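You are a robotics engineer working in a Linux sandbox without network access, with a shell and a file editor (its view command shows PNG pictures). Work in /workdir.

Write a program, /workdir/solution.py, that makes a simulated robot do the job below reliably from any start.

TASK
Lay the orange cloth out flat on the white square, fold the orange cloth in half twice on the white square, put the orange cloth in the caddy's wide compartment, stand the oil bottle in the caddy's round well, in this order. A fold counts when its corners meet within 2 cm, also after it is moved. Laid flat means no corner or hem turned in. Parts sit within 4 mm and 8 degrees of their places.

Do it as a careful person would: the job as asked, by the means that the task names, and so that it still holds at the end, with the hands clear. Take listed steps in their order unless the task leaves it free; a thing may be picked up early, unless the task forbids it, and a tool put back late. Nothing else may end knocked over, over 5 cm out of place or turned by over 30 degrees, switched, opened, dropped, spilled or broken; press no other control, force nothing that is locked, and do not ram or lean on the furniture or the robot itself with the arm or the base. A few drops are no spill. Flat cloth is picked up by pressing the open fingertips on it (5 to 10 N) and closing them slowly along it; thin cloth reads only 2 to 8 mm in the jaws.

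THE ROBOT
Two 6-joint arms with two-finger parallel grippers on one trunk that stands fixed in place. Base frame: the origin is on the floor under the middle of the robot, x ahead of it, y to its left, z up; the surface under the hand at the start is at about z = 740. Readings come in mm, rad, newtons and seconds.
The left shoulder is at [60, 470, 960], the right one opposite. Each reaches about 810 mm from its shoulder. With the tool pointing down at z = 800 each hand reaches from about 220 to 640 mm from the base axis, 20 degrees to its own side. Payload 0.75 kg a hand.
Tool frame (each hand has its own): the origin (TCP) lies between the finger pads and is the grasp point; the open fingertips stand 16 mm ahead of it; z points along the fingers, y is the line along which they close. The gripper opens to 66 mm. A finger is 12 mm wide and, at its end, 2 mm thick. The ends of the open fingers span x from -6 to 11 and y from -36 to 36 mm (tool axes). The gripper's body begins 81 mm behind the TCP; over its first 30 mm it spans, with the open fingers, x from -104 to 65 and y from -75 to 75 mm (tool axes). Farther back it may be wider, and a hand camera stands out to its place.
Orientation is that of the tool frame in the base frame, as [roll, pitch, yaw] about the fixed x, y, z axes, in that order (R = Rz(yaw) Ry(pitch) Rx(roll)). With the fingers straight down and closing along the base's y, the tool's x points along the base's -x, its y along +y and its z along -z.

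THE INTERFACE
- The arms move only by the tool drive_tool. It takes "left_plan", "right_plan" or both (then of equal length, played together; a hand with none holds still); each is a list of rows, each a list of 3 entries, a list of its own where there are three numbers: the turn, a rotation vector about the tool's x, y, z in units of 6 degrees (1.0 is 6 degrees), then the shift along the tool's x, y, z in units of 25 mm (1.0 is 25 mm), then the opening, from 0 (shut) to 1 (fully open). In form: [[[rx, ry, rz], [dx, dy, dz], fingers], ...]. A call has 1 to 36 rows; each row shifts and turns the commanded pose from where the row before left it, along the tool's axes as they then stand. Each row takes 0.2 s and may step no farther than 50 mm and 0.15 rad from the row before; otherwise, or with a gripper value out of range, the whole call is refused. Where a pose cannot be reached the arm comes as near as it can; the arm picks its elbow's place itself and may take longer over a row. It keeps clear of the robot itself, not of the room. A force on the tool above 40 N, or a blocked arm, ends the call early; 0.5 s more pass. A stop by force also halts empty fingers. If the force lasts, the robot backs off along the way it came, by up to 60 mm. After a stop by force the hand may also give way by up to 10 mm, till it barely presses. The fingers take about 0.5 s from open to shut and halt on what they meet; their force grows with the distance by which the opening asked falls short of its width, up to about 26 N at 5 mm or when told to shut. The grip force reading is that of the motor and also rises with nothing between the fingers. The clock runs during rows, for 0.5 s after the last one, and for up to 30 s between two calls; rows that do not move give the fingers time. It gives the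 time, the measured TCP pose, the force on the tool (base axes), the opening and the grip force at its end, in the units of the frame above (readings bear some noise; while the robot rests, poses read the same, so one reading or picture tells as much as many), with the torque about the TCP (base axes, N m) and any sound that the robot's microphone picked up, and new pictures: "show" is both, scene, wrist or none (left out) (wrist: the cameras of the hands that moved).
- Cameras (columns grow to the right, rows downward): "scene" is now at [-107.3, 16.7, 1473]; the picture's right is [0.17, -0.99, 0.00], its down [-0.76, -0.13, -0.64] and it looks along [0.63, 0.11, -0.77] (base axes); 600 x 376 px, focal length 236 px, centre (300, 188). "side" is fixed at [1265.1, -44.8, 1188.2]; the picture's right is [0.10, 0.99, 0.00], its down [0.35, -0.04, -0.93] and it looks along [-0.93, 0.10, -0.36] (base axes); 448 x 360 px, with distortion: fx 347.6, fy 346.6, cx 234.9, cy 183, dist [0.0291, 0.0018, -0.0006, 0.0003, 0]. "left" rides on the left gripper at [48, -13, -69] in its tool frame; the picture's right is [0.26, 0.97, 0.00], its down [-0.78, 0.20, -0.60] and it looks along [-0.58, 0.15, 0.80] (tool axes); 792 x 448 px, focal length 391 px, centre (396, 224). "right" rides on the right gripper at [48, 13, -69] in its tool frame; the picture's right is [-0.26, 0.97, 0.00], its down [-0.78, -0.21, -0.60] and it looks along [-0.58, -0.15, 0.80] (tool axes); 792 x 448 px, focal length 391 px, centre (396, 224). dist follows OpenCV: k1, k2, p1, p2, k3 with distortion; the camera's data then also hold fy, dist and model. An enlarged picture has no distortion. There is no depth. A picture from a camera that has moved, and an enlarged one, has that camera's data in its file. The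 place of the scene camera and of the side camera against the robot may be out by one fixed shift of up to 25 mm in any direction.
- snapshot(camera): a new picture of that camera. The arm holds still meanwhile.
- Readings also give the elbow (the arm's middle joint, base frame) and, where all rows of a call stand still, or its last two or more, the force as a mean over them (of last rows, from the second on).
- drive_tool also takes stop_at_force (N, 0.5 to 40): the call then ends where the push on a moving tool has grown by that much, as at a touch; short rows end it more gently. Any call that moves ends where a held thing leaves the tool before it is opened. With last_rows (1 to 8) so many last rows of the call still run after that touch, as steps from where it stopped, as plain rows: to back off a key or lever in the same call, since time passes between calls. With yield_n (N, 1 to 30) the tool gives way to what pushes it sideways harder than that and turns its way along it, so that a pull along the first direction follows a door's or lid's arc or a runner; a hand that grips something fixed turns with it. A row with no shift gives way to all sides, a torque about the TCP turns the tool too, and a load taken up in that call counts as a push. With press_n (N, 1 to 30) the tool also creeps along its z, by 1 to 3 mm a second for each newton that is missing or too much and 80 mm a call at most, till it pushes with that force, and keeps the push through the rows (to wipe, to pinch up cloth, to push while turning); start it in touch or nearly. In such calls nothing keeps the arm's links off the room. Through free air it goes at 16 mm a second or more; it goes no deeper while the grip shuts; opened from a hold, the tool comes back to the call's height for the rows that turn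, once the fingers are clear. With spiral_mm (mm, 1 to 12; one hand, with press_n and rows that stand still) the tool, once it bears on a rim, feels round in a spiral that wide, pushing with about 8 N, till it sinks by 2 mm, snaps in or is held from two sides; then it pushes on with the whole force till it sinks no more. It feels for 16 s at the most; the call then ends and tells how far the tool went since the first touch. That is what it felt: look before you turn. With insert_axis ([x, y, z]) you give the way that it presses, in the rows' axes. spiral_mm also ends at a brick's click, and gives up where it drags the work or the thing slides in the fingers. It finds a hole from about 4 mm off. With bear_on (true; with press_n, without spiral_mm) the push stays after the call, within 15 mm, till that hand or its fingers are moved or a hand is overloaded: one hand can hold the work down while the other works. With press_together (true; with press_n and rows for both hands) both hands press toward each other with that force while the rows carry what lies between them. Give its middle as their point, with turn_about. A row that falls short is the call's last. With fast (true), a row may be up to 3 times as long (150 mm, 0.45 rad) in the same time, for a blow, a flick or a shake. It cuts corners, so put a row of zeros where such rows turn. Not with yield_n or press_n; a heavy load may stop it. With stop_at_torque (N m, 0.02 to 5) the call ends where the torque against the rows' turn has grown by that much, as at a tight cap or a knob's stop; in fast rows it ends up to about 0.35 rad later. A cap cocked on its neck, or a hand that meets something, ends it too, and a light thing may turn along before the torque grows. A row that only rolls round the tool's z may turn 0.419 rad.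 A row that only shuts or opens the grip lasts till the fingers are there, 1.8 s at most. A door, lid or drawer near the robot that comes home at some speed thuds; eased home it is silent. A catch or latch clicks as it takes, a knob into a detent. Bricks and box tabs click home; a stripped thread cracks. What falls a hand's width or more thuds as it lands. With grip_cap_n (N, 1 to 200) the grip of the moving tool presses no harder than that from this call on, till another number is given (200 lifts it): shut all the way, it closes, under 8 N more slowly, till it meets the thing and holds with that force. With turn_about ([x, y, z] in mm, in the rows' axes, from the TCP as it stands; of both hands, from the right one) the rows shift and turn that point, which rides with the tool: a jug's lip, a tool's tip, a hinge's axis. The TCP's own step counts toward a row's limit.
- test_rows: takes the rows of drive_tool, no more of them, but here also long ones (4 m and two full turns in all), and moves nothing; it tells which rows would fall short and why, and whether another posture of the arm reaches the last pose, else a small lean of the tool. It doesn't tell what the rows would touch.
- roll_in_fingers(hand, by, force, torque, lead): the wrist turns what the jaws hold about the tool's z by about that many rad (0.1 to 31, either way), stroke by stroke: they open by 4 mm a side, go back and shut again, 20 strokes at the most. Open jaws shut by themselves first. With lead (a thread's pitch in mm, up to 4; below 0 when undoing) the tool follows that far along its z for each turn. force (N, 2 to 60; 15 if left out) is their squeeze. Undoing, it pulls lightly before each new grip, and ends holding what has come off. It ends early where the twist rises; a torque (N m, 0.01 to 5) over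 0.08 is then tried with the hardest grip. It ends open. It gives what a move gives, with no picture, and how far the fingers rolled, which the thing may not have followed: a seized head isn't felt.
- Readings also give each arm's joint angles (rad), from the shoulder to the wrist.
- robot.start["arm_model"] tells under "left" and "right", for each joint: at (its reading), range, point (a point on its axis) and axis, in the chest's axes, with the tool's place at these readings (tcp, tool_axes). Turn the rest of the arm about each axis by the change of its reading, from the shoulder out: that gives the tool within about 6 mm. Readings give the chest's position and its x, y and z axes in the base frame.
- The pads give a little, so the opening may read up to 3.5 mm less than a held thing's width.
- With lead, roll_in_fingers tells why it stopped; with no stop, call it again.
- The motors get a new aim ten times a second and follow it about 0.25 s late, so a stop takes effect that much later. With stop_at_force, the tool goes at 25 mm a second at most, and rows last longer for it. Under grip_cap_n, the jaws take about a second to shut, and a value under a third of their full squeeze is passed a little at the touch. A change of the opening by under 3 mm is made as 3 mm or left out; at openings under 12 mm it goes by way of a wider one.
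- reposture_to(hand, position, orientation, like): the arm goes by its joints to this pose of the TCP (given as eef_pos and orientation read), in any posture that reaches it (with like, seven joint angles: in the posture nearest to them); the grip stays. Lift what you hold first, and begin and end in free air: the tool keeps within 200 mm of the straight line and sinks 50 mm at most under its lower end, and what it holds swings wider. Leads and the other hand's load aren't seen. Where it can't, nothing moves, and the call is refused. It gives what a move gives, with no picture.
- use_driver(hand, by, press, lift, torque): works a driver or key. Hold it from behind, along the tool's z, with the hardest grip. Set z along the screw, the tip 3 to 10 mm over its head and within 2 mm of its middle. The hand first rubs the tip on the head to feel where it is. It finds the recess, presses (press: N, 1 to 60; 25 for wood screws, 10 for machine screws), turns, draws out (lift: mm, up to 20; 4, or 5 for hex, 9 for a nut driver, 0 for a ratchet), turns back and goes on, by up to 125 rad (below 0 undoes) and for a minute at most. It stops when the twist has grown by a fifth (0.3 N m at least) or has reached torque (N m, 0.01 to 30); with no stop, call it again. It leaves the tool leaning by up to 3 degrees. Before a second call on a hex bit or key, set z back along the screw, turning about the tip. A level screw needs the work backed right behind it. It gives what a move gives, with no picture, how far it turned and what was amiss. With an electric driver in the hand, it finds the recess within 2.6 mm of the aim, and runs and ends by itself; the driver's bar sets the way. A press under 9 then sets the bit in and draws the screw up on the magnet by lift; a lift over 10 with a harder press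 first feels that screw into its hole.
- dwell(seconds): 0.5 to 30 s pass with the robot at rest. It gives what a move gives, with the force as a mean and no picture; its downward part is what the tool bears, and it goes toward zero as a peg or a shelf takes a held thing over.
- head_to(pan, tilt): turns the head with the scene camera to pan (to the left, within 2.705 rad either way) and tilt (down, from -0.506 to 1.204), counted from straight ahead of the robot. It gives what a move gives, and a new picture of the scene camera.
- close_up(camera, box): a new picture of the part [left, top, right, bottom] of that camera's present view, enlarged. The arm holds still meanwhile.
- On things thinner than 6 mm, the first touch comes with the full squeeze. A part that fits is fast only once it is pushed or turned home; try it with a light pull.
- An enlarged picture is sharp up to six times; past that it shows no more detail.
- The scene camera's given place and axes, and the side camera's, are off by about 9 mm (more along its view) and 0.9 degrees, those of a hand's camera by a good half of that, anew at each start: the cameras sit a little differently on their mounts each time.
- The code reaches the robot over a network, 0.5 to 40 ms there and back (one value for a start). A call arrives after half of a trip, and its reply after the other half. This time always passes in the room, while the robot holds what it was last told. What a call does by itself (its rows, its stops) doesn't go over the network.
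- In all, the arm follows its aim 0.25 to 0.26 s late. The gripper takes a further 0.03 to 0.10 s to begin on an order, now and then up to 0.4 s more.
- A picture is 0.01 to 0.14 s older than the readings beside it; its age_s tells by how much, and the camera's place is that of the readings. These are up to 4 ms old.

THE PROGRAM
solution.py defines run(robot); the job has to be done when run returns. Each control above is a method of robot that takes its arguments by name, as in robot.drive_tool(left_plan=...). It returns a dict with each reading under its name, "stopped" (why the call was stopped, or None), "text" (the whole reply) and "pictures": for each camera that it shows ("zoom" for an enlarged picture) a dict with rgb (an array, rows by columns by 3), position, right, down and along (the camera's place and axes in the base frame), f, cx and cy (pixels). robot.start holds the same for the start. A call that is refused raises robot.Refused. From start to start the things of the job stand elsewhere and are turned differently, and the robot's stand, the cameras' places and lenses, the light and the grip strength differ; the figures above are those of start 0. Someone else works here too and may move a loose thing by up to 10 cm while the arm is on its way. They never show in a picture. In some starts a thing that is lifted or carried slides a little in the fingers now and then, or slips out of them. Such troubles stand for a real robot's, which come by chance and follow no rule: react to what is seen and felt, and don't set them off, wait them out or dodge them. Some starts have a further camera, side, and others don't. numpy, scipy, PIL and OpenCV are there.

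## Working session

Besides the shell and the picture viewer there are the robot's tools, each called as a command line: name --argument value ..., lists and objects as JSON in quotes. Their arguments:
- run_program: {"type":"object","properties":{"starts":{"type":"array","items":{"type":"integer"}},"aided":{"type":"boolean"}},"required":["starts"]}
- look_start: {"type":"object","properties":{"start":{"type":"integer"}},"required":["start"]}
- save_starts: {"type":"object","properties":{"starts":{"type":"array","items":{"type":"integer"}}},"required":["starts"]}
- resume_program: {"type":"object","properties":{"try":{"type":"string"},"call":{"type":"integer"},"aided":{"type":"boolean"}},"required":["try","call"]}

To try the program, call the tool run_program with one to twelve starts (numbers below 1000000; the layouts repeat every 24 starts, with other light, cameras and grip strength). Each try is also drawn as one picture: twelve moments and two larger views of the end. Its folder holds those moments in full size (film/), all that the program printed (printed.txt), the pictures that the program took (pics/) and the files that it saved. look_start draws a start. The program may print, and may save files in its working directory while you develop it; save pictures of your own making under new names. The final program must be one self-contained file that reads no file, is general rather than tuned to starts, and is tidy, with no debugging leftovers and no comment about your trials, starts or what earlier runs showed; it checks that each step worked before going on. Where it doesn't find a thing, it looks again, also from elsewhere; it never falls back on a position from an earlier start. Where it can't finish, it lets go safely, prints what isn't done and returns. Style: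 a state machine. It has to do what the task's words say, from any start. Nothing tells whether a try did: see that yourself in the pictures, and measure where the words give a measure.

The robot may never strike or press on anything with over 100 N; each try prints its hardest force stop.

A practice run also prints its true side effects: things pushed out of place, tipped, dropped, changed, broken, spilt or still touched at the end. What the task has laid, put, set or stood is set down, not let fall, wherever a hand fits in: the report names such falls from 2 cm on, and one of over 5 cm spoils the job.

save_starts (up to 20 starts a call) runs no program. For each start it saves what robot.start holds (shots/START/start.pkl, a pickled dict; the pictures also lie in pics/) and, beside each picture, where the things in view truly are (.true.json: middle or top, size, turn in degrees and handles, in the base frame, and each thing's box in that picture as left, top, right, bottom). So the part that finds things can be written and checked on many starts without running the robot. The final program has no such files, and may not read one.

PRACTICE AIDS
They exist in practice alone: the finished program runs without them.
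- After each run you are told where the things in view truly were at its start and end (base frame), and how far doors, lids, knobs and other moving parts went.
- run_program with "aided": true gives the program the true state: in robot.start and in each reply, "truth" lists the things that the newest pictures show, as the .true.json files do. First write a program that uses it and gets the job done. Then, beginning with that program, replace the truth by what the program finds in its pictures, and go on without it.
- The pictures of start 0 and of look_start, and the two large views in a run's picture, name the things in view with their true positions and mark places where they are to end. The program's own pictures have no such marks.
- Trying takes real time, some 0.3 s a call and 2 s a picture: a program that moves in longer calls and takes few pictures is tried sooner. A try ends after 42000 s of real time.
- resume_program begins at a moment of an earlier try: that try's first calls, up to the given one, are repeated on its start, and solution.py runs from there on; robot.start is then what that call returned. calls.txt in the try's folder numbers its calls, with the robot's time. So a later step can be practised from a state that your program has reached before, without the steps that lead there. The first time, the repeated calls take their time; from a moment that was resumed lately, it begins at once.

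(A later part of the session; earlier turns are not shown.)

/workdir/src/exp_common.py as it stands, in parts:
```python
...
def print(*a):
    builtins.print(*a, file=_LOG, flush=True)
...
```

```bash
cd /workdir; cat src/job_look.py src/job_flat.py src/job_fold.py src/job_bottle.py
```

```text
# ---------------------------------------------------------------- the job

class Job:
    """A state machine: each state is a method that acts, checks the outcome and gives the next state, or None."""

    STEPS = ("lay the cloth flat on the square", "fold it in half twice", "put it in the caddy", "stand the bottle in the well")
    HEAD_POSES = ((0.0, 0.85), (-0.25, 0.95), (0.25, 0.75))

    def __init__(self, robot):
        self.robot = robot
        self.arms = Arms(robot)
        self.eyes = Eyes(robot, self.arms)
        self.handler = Handler(self.arms)
        self.done = [False] * len(self.STEPS)
        self.spent = collections.Counter()
        self.random = np.random.default_rng(0)
        self.square, self.view, self.cloth = None, None, None
        self.well, self.caddy_yaw, self.grip = None, 0.0, None
        self.just_held, self.tail, self.spine_end, self.inset = [], None, None, 0.0

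    def spend(self, what, most):
        self.spent[what] += 1
        return self.spent[what] <= most

    # ------------------------------------------------------------ moving about and looking

    def park(self, hands=HANDS, wide=True):
        """Lifts the hands and takes them to the sides, out of the scene camera's way."""
        paths = {}
        for hand in hands:
            tip, axes = self.arms.aim(hand)
            place = np.array([340.0, 470.0 * SIDE[hand], 1010.0])
            if not wide:
                place = np.array([np.clip(tip[0], 330.0, 520.0), self.square[1] + 250.0 * SIDE[hand], 900.0])
                place[1] = SIDE[hand] * max(SIDE[hand] * place[1], 230.0)
            if norm(tip - place) > 30:
                paths[hand] = [(raised(tip, max(tip[2], 840.0)), axes), (place, attitude(-0.3 * SIDE[hand]), 36.0)]
        if paths:
            self.arms.move(paths, speed=240)

    def step_aside(self):
        """Takes the left hand out of the view of the caddy and the bottle."""
        tip, axes = self.arms.aim("left")
        place = np.array([290.0, 610.0, 1030.0])
        if norm(tip - place) > 30:
            self.arms.move({"left": [(raised(tip, max(tip[2], 930.0)), axes), (place, attitude(0.5))]}, speed=240)

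    def find_square(self):
        """Finds the white square, and from the hands' pictures of it how the arms and cameras truly sit."""
        self.park()
        self.eyes.turn_head(*self.HEAD_POSES[self.spent["square"]])
        middle = rough_square(self.eyes.scene(raised(rectangle(np.array([520.0, 20.0]), (680, 800)), TABLE)))
        if middle is not None:
            scene = self.eyes.scene(raised(rectangle(middle, SQUARE + 130), TABLE))
            self.square = self.eyes.calibrate(middle, scene, self.shots_around(middle))
        if self.square is not None:
            return self.take_tip
        return self.find_square if self.spend("square", len(self.HEAD_POSES) - 1) else None

    def shots_around(self, middle):
        shots = {hand: [] for hand in HANDS}
        for around, distance, height in ((1.6, 370, 260), (2.4, 270, 330), (1.4, 250, 280), (1.8, 220, 180)):
            paths = {}
            for hand in HANDS:
                tip = raised(middle + distance * heading(SIDE[hand] * around), TABLE + height + 20 * self.spent["square"])
                tip[0] = np.clip(tip[0], 290.0, 560.0)
                toward = middle - tip[:2]
                paths[hand] = [(tip, attitude(bearing(toward), np.arctan2(norm(toward), height) - 0.42), FULL_OPEN)]
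            self.arms.move(paths, speed=240)
            self.arms.rest(HANDS, show="wrist")
            for hand in HANDS:
                shots[hand].append(self.eyes.raw_wrist(hand))
        return shots

    def see_cloth(self):
        zone = rectangle(self.square + [0, -170], (680, 820))
        outline = orange_outline(self.eyes.scene(raised(zone, TABLE)), self.square)
        if outline is not None:
            low, high = outline.points.min(0), outline.points.max(0)
            zone = rectangle((low + high) / 2, np.maximum(high - low + 70, (200, 460)))
            self.view = self.eyes.scene(raised(zone, TABLE))
            outline = orange_outline(self.view, self.square) or outline
        self.cloth = outline
        return outline

    def look_elsewhere(self, state):
        return state if self.spend('look', 1) else None

    def see_caddy(self):
        """Finds the well and the caddy's heading; a well that is hidden keeps its last place."""
        view = self.eyes.scene(raised(rectangle(self.square + [20, 420], (520, 560)), CADDY_TOP))
        well = find_well(view, self.square + [100, 330], 140)
        if well is not None:
            self.well, self.caddy_yaw = well, caddy_yaw(view, well)
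        return view

    def on_table(self, pinch):
        offset = pinch.middle - self.square
        return bool(pinch.stance) and offset[0] > 14 - TABLE_FRONT and offset[1] > 14 - TABLE_RIGHT

    # ------------------------------------------------------------ states that lay the cloth flat

    def survey(self):
        """Looks at the free cloth and picks the next step from how open it lies."""
        self.done = [False] * len(self.STEPS)
        self.park(wide=False)
        cloth = self.see_cloth()
        if cloth is None:
            return self.look_elsewhere(self.survey)
        sheet = Sheet(cloth)
        slack = 1.0 + 0.15 * np.clip(self.spent["lay"] - 3, 0, 4)
        turned_in = sheet.gaps.max() > 6.5 * slack
        if (self.lies_open(2.0) and sheet.gaps.max() < 24 and (turned_in or not self.spent["smooth"])
                and self.spend("smooth", 2)):
            return self.smooth_corners
        if not turned_in and self.lies_open(slack) and self.lies_on_square():
            self.done[0] = True
            return self.fold_once
        if not turned_in and self.lies_open(1.4 * slack) and self.spend("tug", 2):
            return self.tug
        if cloth.area > 0.58 * CLOTH ** 2 and self.spent["hem"] < (5 if cloth.area > 0.85 * CLOTH ** 2 else 2):
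            return self.take_hem
        return self.take_tip

    def lies_open(self, slack):
        """Whether the outline is a full square with straight sides."""
        sheet = Sheet(self.cloth)
        return (self.cloth.area > (1.02 - 0.035 * slack) * CLOTH ** 2 and sheet.fill > 1 - 0.015 * slack
                and max(sheet.waviness) < 9 * slack)

    def lies_on_square(self):
        return np.abs(self.cloth.points - self.square).max() < SQUARE / 2 + 1 and abs(Sheet(self.cloth).yaw) < 0.2

    def flat_place(self):
        """Where the open cloth is best laid: on the square, as near to the hands' common reach as that allows."""
        return self.square + np.clip([470.0, 0.0] - self.square, [-22, -18], [22, 18])

    def smooth_corners(self):
        """A corner that has been pinched stays curled until a finger has pressed it flat."""
        sheet = Sheet(self.cloth)
        for pair in ((3, 0), (2, 1)):
            pinches = [Pinch(hand, sheet.corners[k] - 3 * sheet.inward[k], sheet.inward[k], FULL_OPEN, partner=sheet.corners[other])
                       for hand, k, other in zip(HANDS, pair, pair[::-1]) if self.spent["smooth"] == 1 or sheet.gaps[k] > 5]
            pinches = [pinch for pinch in pinches if self.on_table(pinch)]
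            if pinches:
                self.park([hand for hand in HANDS if hand not in (pinch.hand for pinch in pinches)], wide=False)
                self.handler.smooth(pinches)
        return self.survey

    def tug(self):
        """Two fingertips near the leading corners slide the open cloth to its place and pull it straight."""
        sheet, place = Sheet(self.cloth), self.flat_place()
        ahead = 1.0 if place[0] > sheet.middle[0] else -1.0
        strokes = {}
        for hand, index in zip(HANDS, (2, 1) if ahead > 0 else (3, 0)):
            inset = np.array([ahead * 32.0, SIDE[hand] * 18.0])
            goal = place + np.array([ahead * np.mean(sheet.sides[::2]), SIDE[hand] * (max(sheet.sides[2 - int(ahead)], CLOTH) + 4)]) / 2
            strokes[hand] = (sheet.corners[index] - turned(inset, sheet.yaw), goal - inset)
        return self.survey if self.handler.drag(strokes) else self.take_hem

    def take_tip(self):
        """The right hand takes the likeliest corner and draws the cloth out by it."""
        self.park()
        cloth = self.see_cloth()
        if cloth is None:
            return self.look_elsewhere(self.take_tip)
        tips = [(tip.cornerness * self.random.uniform(0.7, 1.0) + norm(tip.place - cloth.middle) / 400, tip) for tip in cloth.tips]
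        if self.tail is not None:
            tips.append((2.5, cloth.farthest(-np.linalg.norm(cloth.points - self.tail, axis=1))))
        elif cloth.area < 0.3 * CLOTH ** 2 and self.spend("heap", 1):
            tips.append((2.5, cloth.farthest(cloth.points @ heading(1.8))))
        tips += [(0.0, Tip(point, unit(cloth.middle - point))) for point in cloth.points[::20]]
        choices = []
        for value, tip in tips:
            pinch = Pinch.at_tip("right", tip, opening=30.0 + 8.0 * min(self.spent["miss"], 2))
            if self.on_table(pinch):
                again = any(norm(tip.place - spot) < 50 for spot in self.just_held)
                choices.append((value - 0.5 * pinch.tilt - pinch.askew - 1.2 * again, pinch))
        self.tail, self.just_held, self.spent["hem"] = None, [], 0
        if not choices:
            return None
        pinch = max(choices, key=lambda choice: choice[0])[1]
        start = np.array([max(335.0, self.square[0] - 225), min(self.square[1] + 160, 175.0)])
        if self.handler.pinch([pinch]) and self.handler.lay_kite(start, start + 540 * heading(-1.36)):
            self.spent["miss"] = 0
            return self.take_tail
        self.spent["miss"] += 1
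        return self.drop_anchor(None)

    def drop_anchor(self, better_tip):
        self.tail, self.just_held = better_tip, [self.arms.pose("right")[0][:2]]
        self.handler.let_go(list(self.handler.held) or ["right"])
        return self.take_tip

    def take_tail(self):
        """The left hand takes the hem near the far end; stretched between the hands, the cloth hangs as a triangle."""
        cloth = self.see_cloth()
        if cloth is None:
            return self.drop_anchor(None)
        anchor = self.arms.pose("right")[0][:2]
        reaches = np.linalg.norm(cloth.points - anchor, axis=1)
        index = int(np.argmax(reaches))
        tail, choices = cloth.points[index], []
        for way in (1, -1):
            steps = int(np.clip(cloth.edge_from(index, way)[2] - 26, 46, 80) / Outline.STEP)
            before, spot, after = cloth.points[(index + way * steps + np.array([-9, 0, 9])) % len(reaches)]
            pinch = Pinch.along_hem("left", spot, way * (after - before), turned(after - before, np.pi / 2), 9.0, 36.0)
            spread = abs(cross2(unit(spot - tail), unit(anchor - tail)))
            if self.on_table(pinch) and spread > 0.4:
                choices.append((min(spread, 0.75) + steps / 100 - 0.2 * pinch.tilt, pinch))
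        if not choices or reaches.max() < 365 - 15 * min(self.spent["short"], 3):
            self.spent["short"] += 1
            return self.drop_anchor(tail)
        if not self.handler.pinch([max(choices, key=lambda choice: choice[0])[1]]):
            self.handler.let_go(["left"])
            self.park(["left"])
            return self.take_tail if self.spend("tail", 3) else self.drop_anchor(tail)
        span = norm(self.arms.pose("left")[0][:2] - anchor) + 5
        start = np.array([max(275.0, self.square[0] - 275), min(self.square[1] + 140, 175.0) - span / 2])
        if not self.handler.lay(start, start + [335, 0], 240.0, span):
            self.handler.let_go(HANDS)
            return self.survey
        self.handler.let_go(["left"])
        return self.take_apex

    def take_apex(self):
        """The triangle's apex is a neighbour of the held corner; by these two the cloth hangs open."""
        self.park(["left"], wide=False)
        cloth = self.see_cloth()
        if cloth is None or not self.handler.holds("right"):
            return self.drop_anchor(None)
        anchor = self.arms.pose("right")[0][:2]
        apex = cloth.farthest(cloth.points @ heading(np.pi + 0.25))
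        pinch = Pinch.at_tip("left", apex, anchor)
        if not (self.on_table(pinch) and 240 < norm(apex.place - anchor) < 330):
            return self.drop_anchor(apex.place)
        if not self.handler.pinch([pinch]):
            self.handler.let_go(["left"])
            return self.take_apex if self.spend("apex", 3) else self.drop_anchor(apex.place)
        return self.lay_open

    def take_hem(self):
        """Both hands take two neighbouring corners of the roughly spread cloth, the far ones if they will do."""
        sheet, choices = Sheet(self.cloth), []
        for pair in ((0, 1), (1, 2), (2, 3), (3, 0)):
            left, right = sorted((sheet.tips[k] for k in pair), key=lambda tip: -tip.place[1])
            line = left.place - right.place
            pinches = [Pinch.at_tip("left", left, right.place), Pinch.at_tip("right", right, left.place)]
            clean = left.cornerness + right.cornerness
            if (all(map(self.on_table, pinches)) and 235 < norm(line) < 335 and unit(line)[1] > 0.3
                    and (clean > 1.2 or self.cloth.area > 0.78 * CLOTH ** 2)):
                again = sum(norm(tip.place - spot) < 60 for tip in (left, right) for spot in self.just_held)
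                value = 0.5 * clean - 0.4 * again - sum(0.3 * p.tilt + p.askew for p in pinches) + unit(line)[1]
                choices.append((value + 0.3 * (pair == (1, 2)) + self.random.uniform(0, 0.15), pinches))
        if not choices:
            return self.take_tip
        self.spent["hem"] += 1
        if not self.handler.pinch(max(choices, key=lambda choice: choice[0])[1]):
            self.handler.let_go(HANDS)
            return self.survey
        return self.lay_open

    def lay_open(self):
        """Hung by two corners, the cloth falls open; it is laid toward the robot so that the free hem trails."""
        span = norm(self.arms.pose("left")[0] - self.arms.pose("right")[0])
        y = self.flat_place()[1]
        end = np.array([max(np.clip(self.square[0] - 155, 287.0, 315.0), self.square[0] - TABLE_FRONT + 35), y])
        self.handler.lay(np.array([end[0] + 375, y]), end, 288.0, span + np.clip(276 - span, 3, 16), splay=0.7)
        self.just_held = [self.arms.pose(hand)[0][:2] for hand in HANDS]
        self.handler.let_go(HANDS)
        self.spent["lay"] += 1
        self.spent["tug"] = self.spent["smooth"] = 0
        return self.survey

    # ------------------------------------------------------------ states that fold the cloth and put it away

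    def fold_once(self):
        """Lifted by the middles of its side hems, the cloth hangs in half; it is laid down so, spine first."""
        arms, corners = self.arms, Sheet(self.cloth).corners
        pinches = []
        for hand, near, far in (("left", 3, 2), ("right", 0, 1)):
            middle = (corners[near] + corners[far]) / 2
            pinches.append(Pinch.along_hem(hand, middle, corners[far] - corners[near], self.cloth.middle - middle, 11.0, 38.0, True))
        if not all(map(self.on_table, pinches)):
            return self.take_hem
        if pinches[0].yaw < 0:
            pinches[0].face_about()  # the left hand needs half a turn to the right for the second fold
        if not self.handler.pinch(pinches):
            self.handler.let_go(HANDS)
            return self.survey
        self.inset = self.cloth.depth(arms.pose("left")[0])
        span = norm(arms.pose("left")[0] - arms.pose("right")[0])
        room = (SQUARE - np.mean(Sheet(self.cloth).sides[1::2])) / 2 - 8
        end = np.array([max(self.square[0] - 166, 345.0 if self.square[1] > -30 else 0.0),
                        self.square[1] + np.clip(60 - self.square[1], -room, room)])
        if not self.handler.lay(end + [230, 0], end, 132.0, span + 2, ease=4.0):
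            self.handler.let_go(HANDS)
            return self.survey
        self.spine_end = arms.pose("right")[0][:2]
        self.handler.let_go(["right"], sweep=(-22.0, 0.0))
        return self.fold_twice

    def fold_twice(self):
        """The left hand, which has kept its hold, folds the strip's left half onto the right one."""
        self.park(["right"])
        sheet = Sheet(self.cloth) if self.see_cloth() else None
        start = self.arms.pose("left")[0][:2]
        along = unit(self.spine_end - start)
        edge = sheet and crossing((start, along), (sheet.corners[0], unit(sheet.corners[1] - sheet.corners[0])))
        if edge is None or norm(edge - self.spine_end) > 35 or not 125 < sheet.sides[0] < 175:
            self.handler.let_go(["left"])
            return self.survey
        self.handler.fan(edge + (self.overshoot - self.inset) * along)
        return self.check_quarter

    def check_quarter(self):
        self.step_aside()
        if self.see_cloth() is None:
            return self.survey
        sides = Sheet(self.cloth).sides
        if sides.min() < 120 or sides.max() > 180:
            return self.survey
        self.done[1] = True
        return self.take_spine

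    def take_spine(self):
        """The left hand takes the middle of the last fold, which faces the caddy and wraps all the layers."""
        self.see_caddy()
        if self.well is None:
            return self.look_elsewhere(self.check_quarter)
        corners = Sheet(self.cloth).corners
        inward = turned(unit(corners[2] - corners[3]), -np.pi / 2)
        pinch = Pinch("left", corners[2:].mean(0) - 6 * inward, inward, 40.0, stance=(bearing(inward) + np.pi / 2, 0.0))
        if not self.on_table(pinch):
            return self.survey
        pinch.axes = within_reach("left", raised(pinch.middle + 24 * inward, TABLE), pinch.rolled(-0.18))
        if not self.handler.pinch([pinch]):
            self.handler.let_go(["left"])
            return self.check_quarter if self.spend("spine", 3) else None
        return self.stow_cloth

    def stow_cloth(self):
        """Trailing behind the hand, the folded cloth slides over the caddy's wall and sinks into the compartment."""
        arms = self.arms
        tip = arms.aim("left")[0]
        arms.move({"left": [(raised(tip[:2] - 25 * self.handler.held["left"].line, TABLE + 40), attitude(self.caddy_yaw))]}, speed=110)
        self.see_caddy()
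        middle, way = self.well - WELL_TO_COMPARTMENT * heading(self.caddy_yaw), heading(self.caddy_yaw + np.pi / 2)
        path = ((-175, 75), (-40, 75), (42, 48), (72, 20))
        self.handler.put_down({"left": [(raised(middle + gone * way, TABLE + height), attitude(self.caddy_yaw))
                                        for gone, height in path]}, 110)
        self.handler.let_go(["left"], sweep=4 * way, floor=CADDY_FLOOR)
        return self.check_stowed

    def check_stowed(self):
        self.step_aside()
        self.look_caddy()
        self.done[2] = True
        return self.take_bottle

    # ------------------------------------------------------------ states that stand the bottle in the well

    def look_down(self, place, back, z, tilt):
        """The left hand's picture from just above a place."""
        yaw = radial("left", place)
        spot, tip = place - back * heading(yaw), self.arms.aim("left")[0]
        height = max(z, TABLE + BOTTLE_HEIGHT + 45)
        self.arms.move({"left": [(raised(tip, max(tip[2], height)),),
                                 (raised(spot, height), attitude(yaw, tilt), FULL_OPEN), (raised(spot, z),)]})
        self.arms.rest(["left"], show="wrist")
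        return self.eyes.wrist("left")

    def see_bottle(self, view):
        """The bottle's foot, wherever it stands upright; or None."""
        for floor, around, reach in ((TABLE, self.square + [40, 480], 220), (CADDY_TOP, self.well, 110)):
            place = find_bottle(view, around, reach, floor)
            if place is not None:
                return raised(place, floor)
        return None

    def take_bottle(self):
        self.step_aside()
        view = self.see_caddy()
        foot = self.see_bottle(view) if self.well is not None else None
        if not self.spend("bottle", 8):
            return None
        if foot is None:
            return self.look_elsewhere(self.take_bottle)
        yaw = radial("left", self.well)
        stance = level_attitude("left", raised(self.well + 12 * heading(yaw), 870), yaw)
        tilt = max(0.18, stance[1] if stance else 0.6)
        well = find_well(self.look_down(self.well, 38, CADDY_TOP + 78, tilt), self.well, 25)
        if well is None:
            return self.take_bottle
        place = find_bottle(self.look_down(foot[:2], 12, foot[2] + BOTTLE_HEIGHT + 34, tilt), foot[:2], 40, foot[2], False)
        if place is None:
            return self.take_bottle
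        outward = raised(heading(radial("left", place)), 0.0)
        grip = raised(place, foot[2] + 60) + 2 * outward
        self.arms.move({"left": [(grip + 45 * UP - 8 * outward,), (grip,), (None, None, 46.0), (None, None, 0.0), (None,)]},
                       speed=120)
        tip, axes = self.arms.pose("left")
        self.grip = BottleGrip(axes.T @ (raised(place, foot[2]) - tip) * [1, 0, 1], tilt, well - self.well)
        return self.carry_bottle if self.holds_bottle() else self.leave_bottle

    def holds_bottle(self):
        return abs(self.arms.width("left") - BOTTLE + 2) < 4

    def move_bottle(self, feet, speed):
        """Takes the held bottle's foot through (place, lean) pairs. True if it is still in the jaws."""
        path = [self.grip.pose(foot, lean) for foot, lean in feet]
        return self.arms.move({"left": path}, speed=speed, through_slips=False) and self.holds_bottle()

    def carry_bottle(self):
        """Low round the caddy to the side of the well, then up and over it."""
        foot = self.grip.foot(*self.arms.pose("left"))
        local = turned(foot[:2] - self.well, -self.caddy_yaw)
        low = max(foot[2], TABLE) + 14
        side = self.well + turned([-10.0, np.sign(local[1]) * (COMPARTMENT[1] / 2 + 55)], self.caddy_yaw)
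        if abs(local[1]) < COMPARTMENT[1] / 2 + 25:
            side = foot[:2]
        if not self.move_bottle([(raised(foot, low), 0.0), (raised(side, low), 0.0)], 55):
            return self.leave_bottle
        before = self.well
        self.see_caddy()
        if self.well is None or norm(self.well - before) < 2.5:
            self.well = before
        over = raised(self.well + self.grip.well_error, CADDY_TOP + 18)
        if not self.move_bottle([(raised(side, over[2]), 0.0), (over, 0.0)], 55):
            return self.leave_bottle
        return self.insert_bottle

    def insert_bottle(self):
        """The leaning bottle dips its edge into the well, which centres it; then it is righted and lowered."""
        rim = raised(self.well + self.grip.well_error, CADDY_TOP)
        outward = raised(heading(radial("left", rim)), 0.0)

        def dipped(lean, depth, beyond):
            return rim + beyond * outward + (BOTTLE / 2 * np.sin(lean) - depth) * UP, lean

        if not self.move_bottle([dipped(0.3, -6.0, 3.0)], 60):
            return self.leave_bottle
        rim = rim - np.clip(self.arms.miss("left"), -3, 3)
        self.move_bottle([dipped(0.3, 5.0, 2.0), dipped(0.3, 7.0, -1.0)], 20)
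        self.move_bottle([dipped(lean, depth, -2.0) for lean, depth in ((0.24, 7.5), (0.18, 8.0), (0.12, 9.0), (0.06, 10.0))]
                         + [dipped(0.0, 11.0, 0.0)], 20)
        if self.arms.miss("left")[2] < 6:
            self.move_bottle([dipped(0.0, CADDY_TOP - CADDY_FLOOR + 1.0, 0.0)], 35)
        if self.holds_bottle() and self.grip.foot(*self.arms.pose("left"))[2] > CADDY_TOP - 12 and self.spend("insertion", 4):
            self.move_bottle([dipped(0.0, -14.0, 0.0)], 60)
            self.grip.well_error = self.grip.well_error + turned([2.5, 0.0], 2.4 * self.spent["insertion"])
            return self.insert_bottle
        return self.leave_bottle

    def leave_bottle(self):
        """Sets down what is still held where it is, opens the hand and lifts it clear."""
        arms = self.arms
        if arms.width("left") > 15 and self.grip.foot(*arms.pose("left"))[2] > CADDY_FLOOR + 4:
            arms.move({"left": [(raised(arms.aim("left")[0], TABLE + 56),)]}, speed=25, stop_at_force=12)
        tip, axes = arms.pose("left")
        arms.move({"left": [(tip, axes), (None, None, 48.0), (None, None, FULL_OPEN), (None,)]})
        arms.move({"left": [(tip - 45 * axes[:, 2],), (raised(tip - 45 * axes[:, 2], tip[2] + 110),)]}, speed=120)
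        return self.check_bottle

    def check_bottle(self):
        """The cap has to stand over the well, at the height of a bottle on the well's floor."""
        self.step_aside()
        view = self.eyes.scene(raised(rectangle(self.well + [50, 0], (330, 300)), CADDY_TOP))
        self.done[3] = find_bottle(view, self.well, 12, CADDY_FLOOR, False) is not None
        return None if self.done[3] else self.take_bottle
```

```bash
cd /workdir; cat src/exp_common.py src/e4.py src/r23.py; cat mk.sh seq.sh fm.sh ms.sh; cat lib.py
```

```text
import time, pickle, builtins
_LOG = open('log.txt', 'w')
def print(*a):
    builtins.print(*a, file=_LOG, flush=True)
T0 = time.time()
np.set_printoptions(precision=1, suppress=True, linewidth=200)
def log(A, tag):
    s = f"{tag:10s} t={A.last['time_s']:.1f} real={time.time()-T0:.0f}"
    for h in HANDS:
        s += f" | {h[0]} aim{A.aim[h][0]} got{A.read(h)[0]} F{A.force(h)} w{A.width(h)}"
    print(s)
def truth(r, name='orange cloth'):
    for t in r.get('truth') or []:
        if t['name'] == name: return t
def proj(c, P):
    d = np.asarray(P, float) - c['position']
    return np.stack([c['cx'] + c['f'] * (d @ c['right']) / (d @ c['along']), c['cy'] + c['f'] * (d @ c['down']) / (d @ c['along'])], -1)
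def zoom(robot, name, cam, P, r):
    uv = proj(cam, P); k = cam['f'] * r / ((np.asarray(P) - cam['position']) @ cam['along'])
    H, W = cam['rgb'].shape[:2]
    rep = robot.close_up(camera=name, box=[int(max(0, uv[0] - k)), int(max(0, uv[1] - k)), int(min(W, uv[0] + k)), int(min(H, uv[1] + k))])
    t = truth(rep)
    if t: print('   cloth', t.get('own_corners'), t.get('lies_open'), t.get('top_z'), {k: v for k, v in t.items() if k not in ('own_corners','lies_open','top_z','name','corners')})
    return rep

import inspect
def chain(n=2):
    names = [f.function for f in inspect.stack(0)[2:9] if f.function not in ('move', 'play', 'rest', 'step', 'run', '<dictcomp>', 'wrapped_put')]
    return '<'.join(names[:n])
class Dev(Job):
    n = 0; tag = ''; stack_opening = 46.; t = None; dS = np.zeros(2)
    def __init__(self, robot):
        super().__init__(robot); A = self.arms; H = self.handler; play = A.play; put = H.put_down
        def logged(tracks, **k):
            ok = play(tracks, **k); who = chain()
            if not who.startswith(('park', 'shots', 'step_aside', 'let_go')) or not ok:
                print(f"  {who:24s}{'' if ok else ' CUT'} t={A.last['time_s']:.1f}" + ''.join(f" | {h[0]} {A.pose(h)[0]} lag{A.miss(h)} F{np.round(A.last[h + '_contact_force']).astype(int)} w{A.width(h)}" for h in tracks))
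            return ok
        def wrapped_put(*a, **k):
            self.hang(); return put(*a, **k)
        pinch = H.pinch
        def logged_pinch(ps, **k):
            C = TC(self) if self.t else None
            print('  PINCH', [(p.hand[0], p.middle.round().tolist(), 'yaw %.2f tilt %.2f askew %.2f op %d' % (p.yaw, p.tilt, p.askew, p.opening), C is not None and int(np.linalg.norm(C[:, :2] - (p.middle - p.line * (p.opening / 2 - 2)), axis=1).min())) for p in ps])
            return pinch(ps, **k)
        A.play, H.put_down, H.pinch = logged, wrapped_put, logged_pinch
    def hang(self):
        A = self.arms; hs = [h for h in HANDS if h in self.handler.held]
        if not hs: return
        P = np.mean([A.pose(h)[0] for h in hs], 0); z = P[2]
        v = self.eyes.scene(np.vstack([raised(rectangle(P, (240, 380)), TABLE), raised(rectangle(P, (60, 380)), z + 30)]))
        self.t = truth(self.robot.seen); self.keep('hang', v, None, self.t)
        if self.t: print('   hand->corners', {h: np.linalg.norm(TC(self) - A.pose(h)[0], axis=1).round().astype(int).tolist() for h in hs})
    def see_cloth(self):
        o = super().see_cloth(); self.t = truth(self.robot.seen)
        self.keep(self.tag, self.view, o, self.t)
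        if o is not None and (o.area > .7 * 9e4 or self.tag.startswith('check')):
            s = Sheet(o); print('   sheet sides', s.sides, 'fill %.3f' % s.fill, 'gaps', s.gaps, 'wav', np.array(s.waviness), 'yaw %.2f' % s.yaw, 'mid', s.middle - self.square)
        if self.t and self.tag.startswith('check'): self.spread()
        return o
    def spread(self):
        C = TC(self); print('   SPREAD', self.tag, sorted(int(norm(C[i] - C[j])) for i in range(4) for j in range(i)))
    def look_caddy(self):
        M = self.well - WELL_TO_COMPARTMENT * heading(self.caddy_yaw)
        v = self.eyes.scene(raised(rectangle(M, (280, 300)), 760)); self.t = truth(self.robot.seen); self.keep('stowed', v, None, self.t); self.spread()
    def keep(self, tag, v, o, t):
        self.n += 1
        print('LOOK', self.n, tag, 'area %.2f' % (o.area / 9e4) if o else None, t and np.array(t['own_corners']).astype(int).tolist(), t and (t['lies_open'], t['top_z']), 'real %d' % (time.time() - T0))
        pickle.dump(dict(rgb=v.rgb.astype(np.uint8), position=v.position, right=v.axes[:, 0], down=v.axes[:, 1], along=v.axes[:, 2], f=v.f, cx=v.centre[0] + .5, cy=v.centre[1] + .5, square=self.square, truth=t, hands={h: (*self.arms.pose(h), self.arms.width(h)) for h in HANDS}, dS=self.dS, well=self.well, caddy_yaw=self.caddy_yaw), open(f'v{self.n:02d}_{tag}.pkl', 'wb'))
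        im = np.ascontiguousarray(v.rgb.astype(np.uint8)[..., ::-1])
        if o:
            cv2.polylines(im, [v.project(raised(o.points, 741.5)).round().astype(np.int32)], True, (255, 0, 0), 1)
            for p in o.tips:
                u = v.project(raised(p.place, 741.5)).astype(int); cv2.putText(im, '%d/%.1f' % (np.degrees(p.angle), p.cornerness), tuple(u), 0, .4, (0, 90, 0), 1)
        if t:
            for k, c in enumerate(t['own_corners']):
                cv2.circle(im, tuple(v.project(np.array(c) + np.r_[self.dS, 0]).astype(int)), 3, (0, 0, 255), -1)
        cv2.imwrite(f'a{self.n:02d}_{tag}.jpg', im)
    def zoom(self, tag, P, r):
        v = self.eyes.scene(raised(rectangle(P, r), TABLE)); self.keep(tag, v, None, self.t)
    def wrist_view(self, tag, hand):
        self.arms.rest([hand], show='wrist'); self.keep(tag, self.eyes.wrist(hand), None, self.t)

class Spy:
    def __init__(self, robot):
        self.r = robot; self.start = robot.start; self.Refused = robot.Refused; self.seen = robot.start; self.calls = 0
    def __getattr__(self, name):
        def call(**k):
            r = getattr(self.r, name)(**k); self.calls += 1
            if name == 'close_up' or r.get('pictures'): self.seen = r
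            if r.get('stopped') or 'out of reach' in r['text']: print('  STOP', name, r.get('stopped'), [l for l in r['text'].split('\n') if 'out of reach' in l])
            for l in r['text'].split('\n'):
                if 'sound' in l or 'hear' in l or 'microphone' in l: print('  SOUND', l)
            return r
        return call

def begin(robot, cls=Dev):
    J = cls(Spy(robot)); A = J.arms; state = J.find_square
    while state == J.find_square: state = step(J, state)
    S = J.square; t = truth(robot.start, 'white square')
    J.dS = S - np.array(t['top'][:2]) if t else np.zeros(2); print('dS', J.dS)
    print('STATE', dict(square=S.tolist(), dS=J.dS.tolist(), offsets={h: A.offsets[h].round(5).tolist() for h in HANDS}, mount={h: J.eyes.mount[h].round(5).tolist() for h in HANDS}, pos=J.eyes.whole.position.tolist(), axes=J.eyes.whole.axes.tolist()))
    J.var = int(round(robot.start['left_eef_pos'][0] * 10))
    return J

def TC(J): return np.array(J.t['own_corners']) + np.r_[J.dS, 0]
def step(J, state):
    J.tag = state.__name__; print('##', J.tag, J.arms.last['time_s'], 'call', J.robot.calls); return state()

def restore(robot, st, cls=Dev):
    J = cls(Spy(robot)); A = J.arms
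    J.square, J.dS = np.array(st['square']), np.array(st['dS'])
    for h in HANDS:
        A.offsets[h] = np.array(st['offsets'][h]); J.eyes.mount[h] = np.array(st['mount'][h]); A.aims[h] = A.pose(h)
    J.eyes.whole = View(robot.snapshot(camera='scene')['pictures']['scene']).placed(np.array(st['pos']), np.array(st['axes']))
    J.var = 0
    return J
class Exp(Dev):
    overshoot = 6.
    def fold_twice(self):
        self.tag = 'check_half'; return super().fold_twice()
    def check_quarter(self):
        s = super().check_quarter()
        if self.cloth is not None:
            sh = Sheet(self.cloth); self.zoom('quarter_z', sh.middle, (200, 230))
        return s
def run(robot):
    J = begin(robot, Exp); A = J.arms; state = J.survey if getattr(robot, "flat", False) else J.take_tip
    while state and (A.last['time_s'] < 300 or J.done[0]):
        state = step(J, state)
    print('END', state, A.last['time_s'], J.done)
#!/bin/sh
# mk.sh RUN_FOLDER src/rN.py : builds a resume program with that run's calibration
cd /workdir; echo "ST = $(grep -m1 STATE runs/$1/log.txt | cut -c7-)" > /tmp/st.py; shift; ./build.sh /tmp/st.py "$@"
#!/bin/sh
cd /workdir; for k in $(ls runs | grep ^$1 | sed "s/$1_start//" | sort -n); do echo -n "$k: "; grep '^##\|SPREAD\|^END\|STOP.*limit' runs/$1_start$k/log.txt | awk '/^##/{printf "%s@%d ", $2, $3} /SPREAD/{$1="";$2=""; gsub(/ /,""); printf "%s ", $0} /STOP/{printf "FORCE "} /^END/{printf "END"}' | sed 's/take_//g; s/find_square@[0-9]* //; s/survey@[0-9]* //g; s/_corners//g; s/lay_open@[0-9]*/LAY/g; s/tail@[0-9]*/t/g; s/check_//g'; echo; tail -n 2 runs/$1_start$k/printed.txt | cut -c1-200; done
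#!/bin/sh
# fm.sh RUN STARTS : last flat look, hang, half, quarter, stowed per start
cd /workdir; python3 - "$@" <<'P'
from lib import *
import os
ims=[]; W=int(os.environ.get('W',300)); r=sys.argv[1]
for k in sys.argv[2:]:
    fs=sorted(glob.glob(f'runs/{r}_start{k}/a*.jpg'),key=lambda f:int(os.path.basename(f)[1:].split('_')[0])); hs=[n for n,f in enumerate(fs) if 'check_half' in f]
    if not hs: continue
    h=hs[-1]; pick=[fs[h-2],fs[h-1],fs[h]]+[f for f in fs[h+1:] if '_z' in f or 'hang' in f or 'stowed' in f][:3]
    for n in range(6):
        if n<len(pick):
            f=pick[n]; i=cv2.imread(f); q=min(W/i.shape[1],.7*W/i.shape[0]); i=cv2.resize(i,None,fx=q,fy=q,interpolation=cv2.INTER_AREA); cv2.putText(i,f[14:-4],(2,12),0,.45,(255,0,0),1)
        else: i=np.zeros((10,10,3),np.uint8)
        ims.append(i)
sheet(ims,6)
P
#!/bin/sh
# ms.sh RUN START... : one strip per start of the table looks
cd /workdir; r=$1; shift; python3 - $r "$@" <<'P'
import sys,glob,cv2,numpy as np,os
r=sys.argv[1]; ims=[]; C=int(os.environ.get('C',7)); w=1820//C; h=int(w*.66); pat=os.environ.get('P','free held end').split()
for k in sys.argv[2:]:
    fs=[f for f in sorted(glob.glob(f'runs/{r}_start{k}/[aw]*.jpg'),key=lambda f:os.path.basename(f)[1:]) if any('_'+p in os.path.basename(f) for p in pat)]
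    for f in fs:
        i=cv2.imread(f); q=min(w/i.shape[1],h/i.shape[0]); i=cv2.resize(i,None,fx=q,fy=q,interpolation=cv2.INTER_AREA); t=np.zeros((h,w,3),np.uint8); t[:min(h,i.shape[0]),:min(w,i.shape[1])]=i[:h,:w]
        cv2.putText(t,k+':'+os.path.basename(f)[1:-4],(2,11),0,.42,(255,0,0),1); ims.append(t)
    while len(ims)%C and not os.environ.get('T'): ims.append(np.zeros((h,w,3),np.uint8))
while len(ims)%C: ims.append(np.zeros((h,w,3),np.uint8))
cv2.imwrite(os.environ.get('O','pics/m.png'),np.vstack([np.hstack(ims[i:i+C]) for i in range(0,len(ims),C)]))
P
import pickle,glob,sys
exec(open('/workdir/src/base.py').read()+open('/workdir/src/vision.py').read()+open('/workdir/src/cloth.py').read()+open('/workdir/src/things.py').read())
np.set_printoptions(precision=1,suppress=True,linewidth=200)
def load(f):
    d=pickle.load(open(f,'rb')); return View(d),d
def rect(v,c,size,z,k=2.0):
    g=np.stack(np.meshgrid(np.arange(size[0]/2,-size[0]/2,-1/k),np.arange(size[1]/2,-size[1]/2,-1/k),indexing='ij'),-1)+c
    p=v.project(raised(g,z)).astype(np.float32)
    return cv2.remap(v.rgb,p[...,0],p[...,1],cv2.INTER_LINEAR).astype(np.uint8)[...,::-1].copy()
def sheet(ims,c,out='/workdir/pics/m.png'):
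    h=max(i.shape[0] for i in ims); w=max(i.shape[1] for i in ims)
    W=np.zeros((h*((len(ims)+c-1)//c),w*c,3),np.uint8)
    for k,i in enumerate(ims): W[k//c*h:k//c*h+i.shape[0],k%c*w:k%c*w+i.shape[1]]=i
    cv2.imwrite(out,W)
def tru(d,name):
    return next((t for t in d['truth'] or [] if name in t['name']),None)
```

```bash
cd /workdir; ./seq.sh 028 2>&1 | grep -v '^$' | cut -c1-330 | grep '^[0-9]*:' ; for k in 6 7 8 12 14 16; do echo == $k; grep -h 'LOOK.*\(check_half\|check_quarter\|stowed\)' runs/028_start$k/log.txt | cut -c1-160; grep -B8 '## fold_once' runs/028_start$k/log.txt | grep LOOK | tail -1 | cut -c1-160; done
```

```text
3: tip@19 t tip@40 t apex@73 LAY tip@93 t tip@112 t apex@150 LAY hem@172 LAY hem@192 LAY hem@213 LAY hem@233 LAY hem@254 LAY tip@274 t END
5: tip@20 tip@35 t tip@55 t tip@74 t tip@93 t tip@113 tip@124 t apex@157 LAY smooth@181 smooth@199 hem@207 LAY tip@241 tip@247 END
6: tip@19 t tip@40 t apex@73 LAY hem@96 tip@96 t apex@136 LAY smooth@158 hem@176 LAY smooth@195 tug@213 fold_once@220 fold_twice@237 [11,46,302,312,313,323] quarter@248 [13,18,28,38,39,49] spine@252 stow_cloth@260 stowed@267 [19,23,35,36,39,58] bottle@269 carry_bottle@278 insert_bottle@285 leave_bottle@291 bottle@294 END
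7: tip@20 tip@34 t apex@68 tip@75 t tip@96 t tip@115 t apex@154 LAY hem@178 LAY hem@198 LAY smooth@218 smooth@236 tug@248 fold_once@256 fold_twice@274 [4,41,281,282,310,311] quarter@286 [3,23,25,28,28,41] spine@290 stow_cloth@298 stowed@305 [14,21,24,25,30,36] bottle@307 carry_bottle@316 insert_bottle@324 leave_bottle@330 bottle
8: tip@19 t tip@39 t tip@59 t tip@78 t apex@112 tip@116 t apex@153 LAY hem@175 LAY smooth@199 smooth@217 fold_once@225 fold_twice@243 [7,13,306,308,312,314] quarter@255 [6,6,9,12,13,19] spine@259 stow_cloth@267 stowed@274 [7,14,15,15,17,30] bottle@277 carry_bottle@286 insert_bottle@294 leave_bottle@300 bottle@303 END
9: tip@19 t tip@39 t apex@73 LAY hem@95 hem@110 tip@125 tip@140 t t t t tip@225 t tip@248 t tip@283 END
10: tip@18 t tip@38 t tip@57 t tip@77 t apex@111 LAY smooth@135 smooth@153 hem@162 LAY smooth@178 smooth@196 hem@205 hem@220 hem@238 hem@256 LAY smooth@282 END
11: tip@18 t tip@42 t apex@75 LAY hem@98 LAY hem@123 LAY hem@148 LAY hem@168 LAY hem@193 LAY tip@214 t tip@246 t tip@265 t tip@283 t END
12: tip@18 t apex@53 LAY hem@75 LAY smooth@96 tug@114 hem@114 LAY smooth@133 tug@151 hem@151 LAY smooth@171 tug@189 hem@189 LAY smooth@215 tug@233 fold_once@242 fold_twice@261 [1,14,288,288,292,292] quarter@273 [13,15,17,18,19,25] spine@277 stow_cloth@285 stowed@293 [4,14,14,14,18,21] bottle@296 carry_bottle@306 insert_bottle@31
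14: tip@20 t tip@39 t apex@72 LAY smooth@95 tug@114 tug@121 fold_once@128 fold_twice@144 [5,22,280,284,295,299] quarter@156 [3,16,18,18,19,27] spine@160 stow_cloth@168 stowed@175 [2,12,13,25,26,31] bottle@178 carry_bottle@187 insert_bottle@194 leave_bottle@200 bottle@203 END
16: tip@19 t apex@54 LAY smooth@77 smooth@95 hem@103 LAY smooth@122 tug@140 fold_once@148 fold_twice@166 [3,13,312,313,314,315] quarter@177 [3,16,16,21,22,28] spine@181 stow_cloth@190 stowed@198 [2,13,14,22,23,29] bottle@200 carry_bottle@210 insert_bottle@217 leave_bottle@223 bottle@226 END
21: tip@19 tip@34 t tip@55 t tip@74 t apex@108 tip@112 t apex@152 tip@158 t tip@180 t tip@199 t tip@218 t tip@249 t t END
== 6
LOOK 25 check_half area 0.49 [[488, -112, 741], [442, -121, 741], [468, 190, 741], [469, 201, 741]] (0.51, 763.0) real 1749
LOOK 26 check_quarter area 0.28 [[472, -127, 741], [433, -133, 741], [469, -101, 752], [465, -114, 752]] (0.29, 765.0) real 1847
LOOK 29 stowed None [[452, 245, 776], [418, 241, 787], [450, 278, 755], [443, 261, 770]] (0.23, 792.0) real 1980
LOOK 23 survey area 0.99 [[619, -155, 741], [324, -148, 741], [326, 160, 749], [618, 147, 741]] (0.96, 754.0) real 1594
== 7
LOOK 29 check_half area 0.48 [[486, 214, 744], [458, 184, 741], [482, -97, 743], [486, -96, 745]] (0.5, 761.0) real 1963
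LOOK 30 check_quarter area 0.27 [[468, -126, 741], [463, -91, 763], [477, -104, 742], [480, -104, 744]] (0.27, 763.0) real 2055
LOOK 33 stowed None [[467, 339, 761], [463, 320, 753], [476, 307, 777], [478, 321, 773]] (0.21, 783.0) real 2179
LOOK 27 survey area 1.00 [[606, 185, 745], [317, 182, 751], [313, -125, 741], [611, -109, 742]] (0.98, 754.0) real 1795
== 8
LOOK 28 check_half area 0.48 [[468, 199, 743], [473, 193, 742], [473, -115, 760], [470, -113, 747]] (0.5, 764.0) real 1902
LOOK 29 check_quarter area 0.27 [[470, -124, 750], [455, -136, 750], [465, -128, 750], [461, -124, 747]] (0.26, 759.0) real 1991
LOOK 32 stowed None [[402, 246, 775], [381, 255, 795], [391, 251, 785], [387, 248, 780]] (0.22, 804.0) real 2109
LOOK 26 survey area 1.00 [[268, 151, 741], [553, 145, 741], [556, -160, 749], [274, -155, 747]] (0.96, 751.0) real 1727
== 12
LOOK 23 check_half area 0.48 [[575, 188, 741], [566, -104, 752], [579, -100, 746], [576, 188, 742]] (0.49, 760.0) real 1696
LOOK 24 check_quarter area 0.28 [[581, -107, 760], [558, -110, 750], [571, -108, 746], [565, -116, 763]] (0.26, 763.0) real 1794
LOOK 27 stowed None [[644, 297, 762], [631, 288, 748], [634, 291, 748], [631, 291, 762]] (0.26, 764.0) real 1969
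LOOK 21 survey area 1.03 [[411, 149, 750], [413, -141, 741], [728, -134, 741], [723, 153, 741]] (1.0, 750.0) real 1540
== 14
LOOK 16 check_half area 0.48 [[486, -108, 741], [472, 176, 743], [489, 191, 741], [489, -104, 741]] (0.49, 761.0) real 1034
LOOK 17 check_quarter area 0.27 [[485, -109, 741], [472, -98, 747], [478, -124, 741], [487, -107, 742]] (0.27, 761.0) real 1129
LOOK 20 stowed None [[537, 297, 747], [527, 320, 753], [527, 289, 752], [537, 296, 749]] (0.25, 779.0) real 1253
LOOK 14 survey area 1.02 [[312, -154, 741], [327, 130, 741], [628, 145, 741], [629, -147, 741]] (1.0, 748.0) real 892
== 16
LOOK 16 check_half area 0.49 [[511, -101, 741], [514, -102, 742], [516, 211, 754], [513, 213, 741]] (0.5, 762.0) real 1090
LOOK 17 check_quarter area 0.28 [[509, -103, 741], [512, -105, 742], [498, -122, 741], [508, -101, 757]] (0.27, 760.0) real 1183
LOOK 20 stowed None [[588, 321, 747], [590, 320, 748], [577, 313, 748], [585, 336, 764]] (0.27, 768.0) real 1329
LOOK 14 survey area 1.02 [[373, -113, 751], [667, -111, 741], [666, 191, 751], [375, 196, 750]] (1.0, 752.0) real 940
```

```bash
cd /workdir; cat cm.py; python3 cm.py 028 6 7 8 12 14 16; python3 -c "
from PIL import Image; print(Image.open('pics/m.png').size)"
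```

```text
# cm.py RUN STARTS: corner crops of each open survey
from lib import *
import os,re
ims=[]; Q=int(os.environ.get('Q',110))
for k in sys.argv[2:]:
    D=f'runs/{sys.argv[1]}_start{k}'; last={}; act=''
    for l in open(D+'/log.txt'):
        if l.startswith('##') and 'survey' not in l: act=l.split()[1][:6]
        if l.startswith('LOOK'): last[int(l.split()[1])]=act
    for f in sorted(glob.glob(D+'/v*survey.pkl')):
        v,d=load(f); o=orange_outline(v,d['square'])
        if o is None or o.area<.85*9e4: continue
        sh=Sheet(o); n=int(os.path.basename(f)[1:].split('_')[0]); t=[]; C=np.array(d['truth']['own_corners'])+np.r_[d['dS'],0]
        for j in (2,1,3,0):
            c=sh.corners[j]+22*sh.inward[j]; i=rect(v,c,(84,84),742,Q/84)[:Q,:Q]; q=np.argmin(np.linalg.norm(C[:,:2]-sh.corners[j],axis=1)); T=C[q]
            cv2.circle(i,(int(Q/2-(T[1]-c[1])*Q/84),int(Q/2-(T[0]-c[0])*Q/84)),2,(0,0,255),-1)
            cv2.putText(i,'%s g%d z%d'%('ABCD'[q],sh.gaps[j],T[2]-741),(2,Q-4) if j in (1,2) else (2,22),0,.36,(120,0,0),1); t.append(i)
        im=np.vstack([np.hstack(t[:2]),np.hstack(t[2:])]); cv2.putText(im,f'{k}/{n} {last[n]} {o.area/9e4:.2f}',(2,11),0,.42,(255,0,0),1); ims.append(cv2.copyMakeBorder(im,0,3,0,3,0))
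sheet(ims,1790//(2*Q+3))
(1784, 1115)
```

View /workdir/pics/m.png

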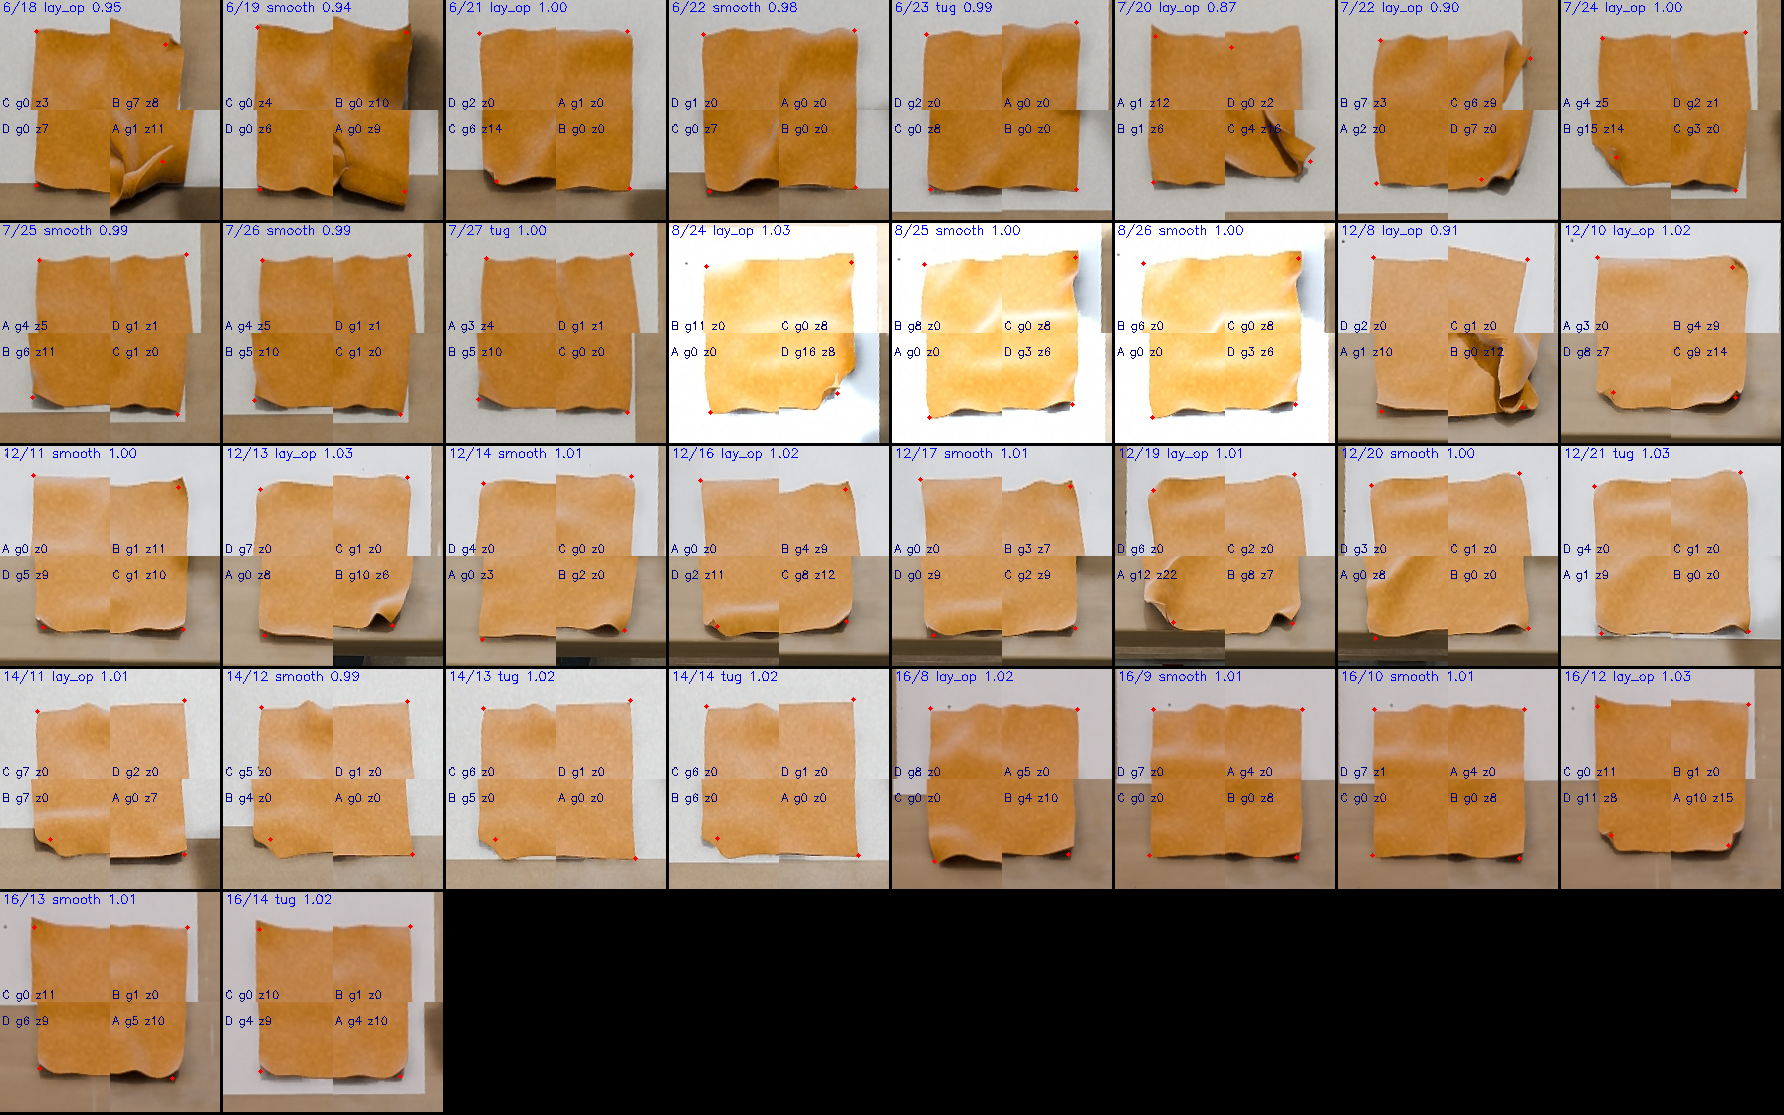

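```bash
cd /workdir; C=7 P="survey" ./ms.sh 028 3 11 7 10 5; python3 -c "
from PIL import Image; print(Image.open('pics/m.png').size)"
```

```text
(1820, 1368)
```

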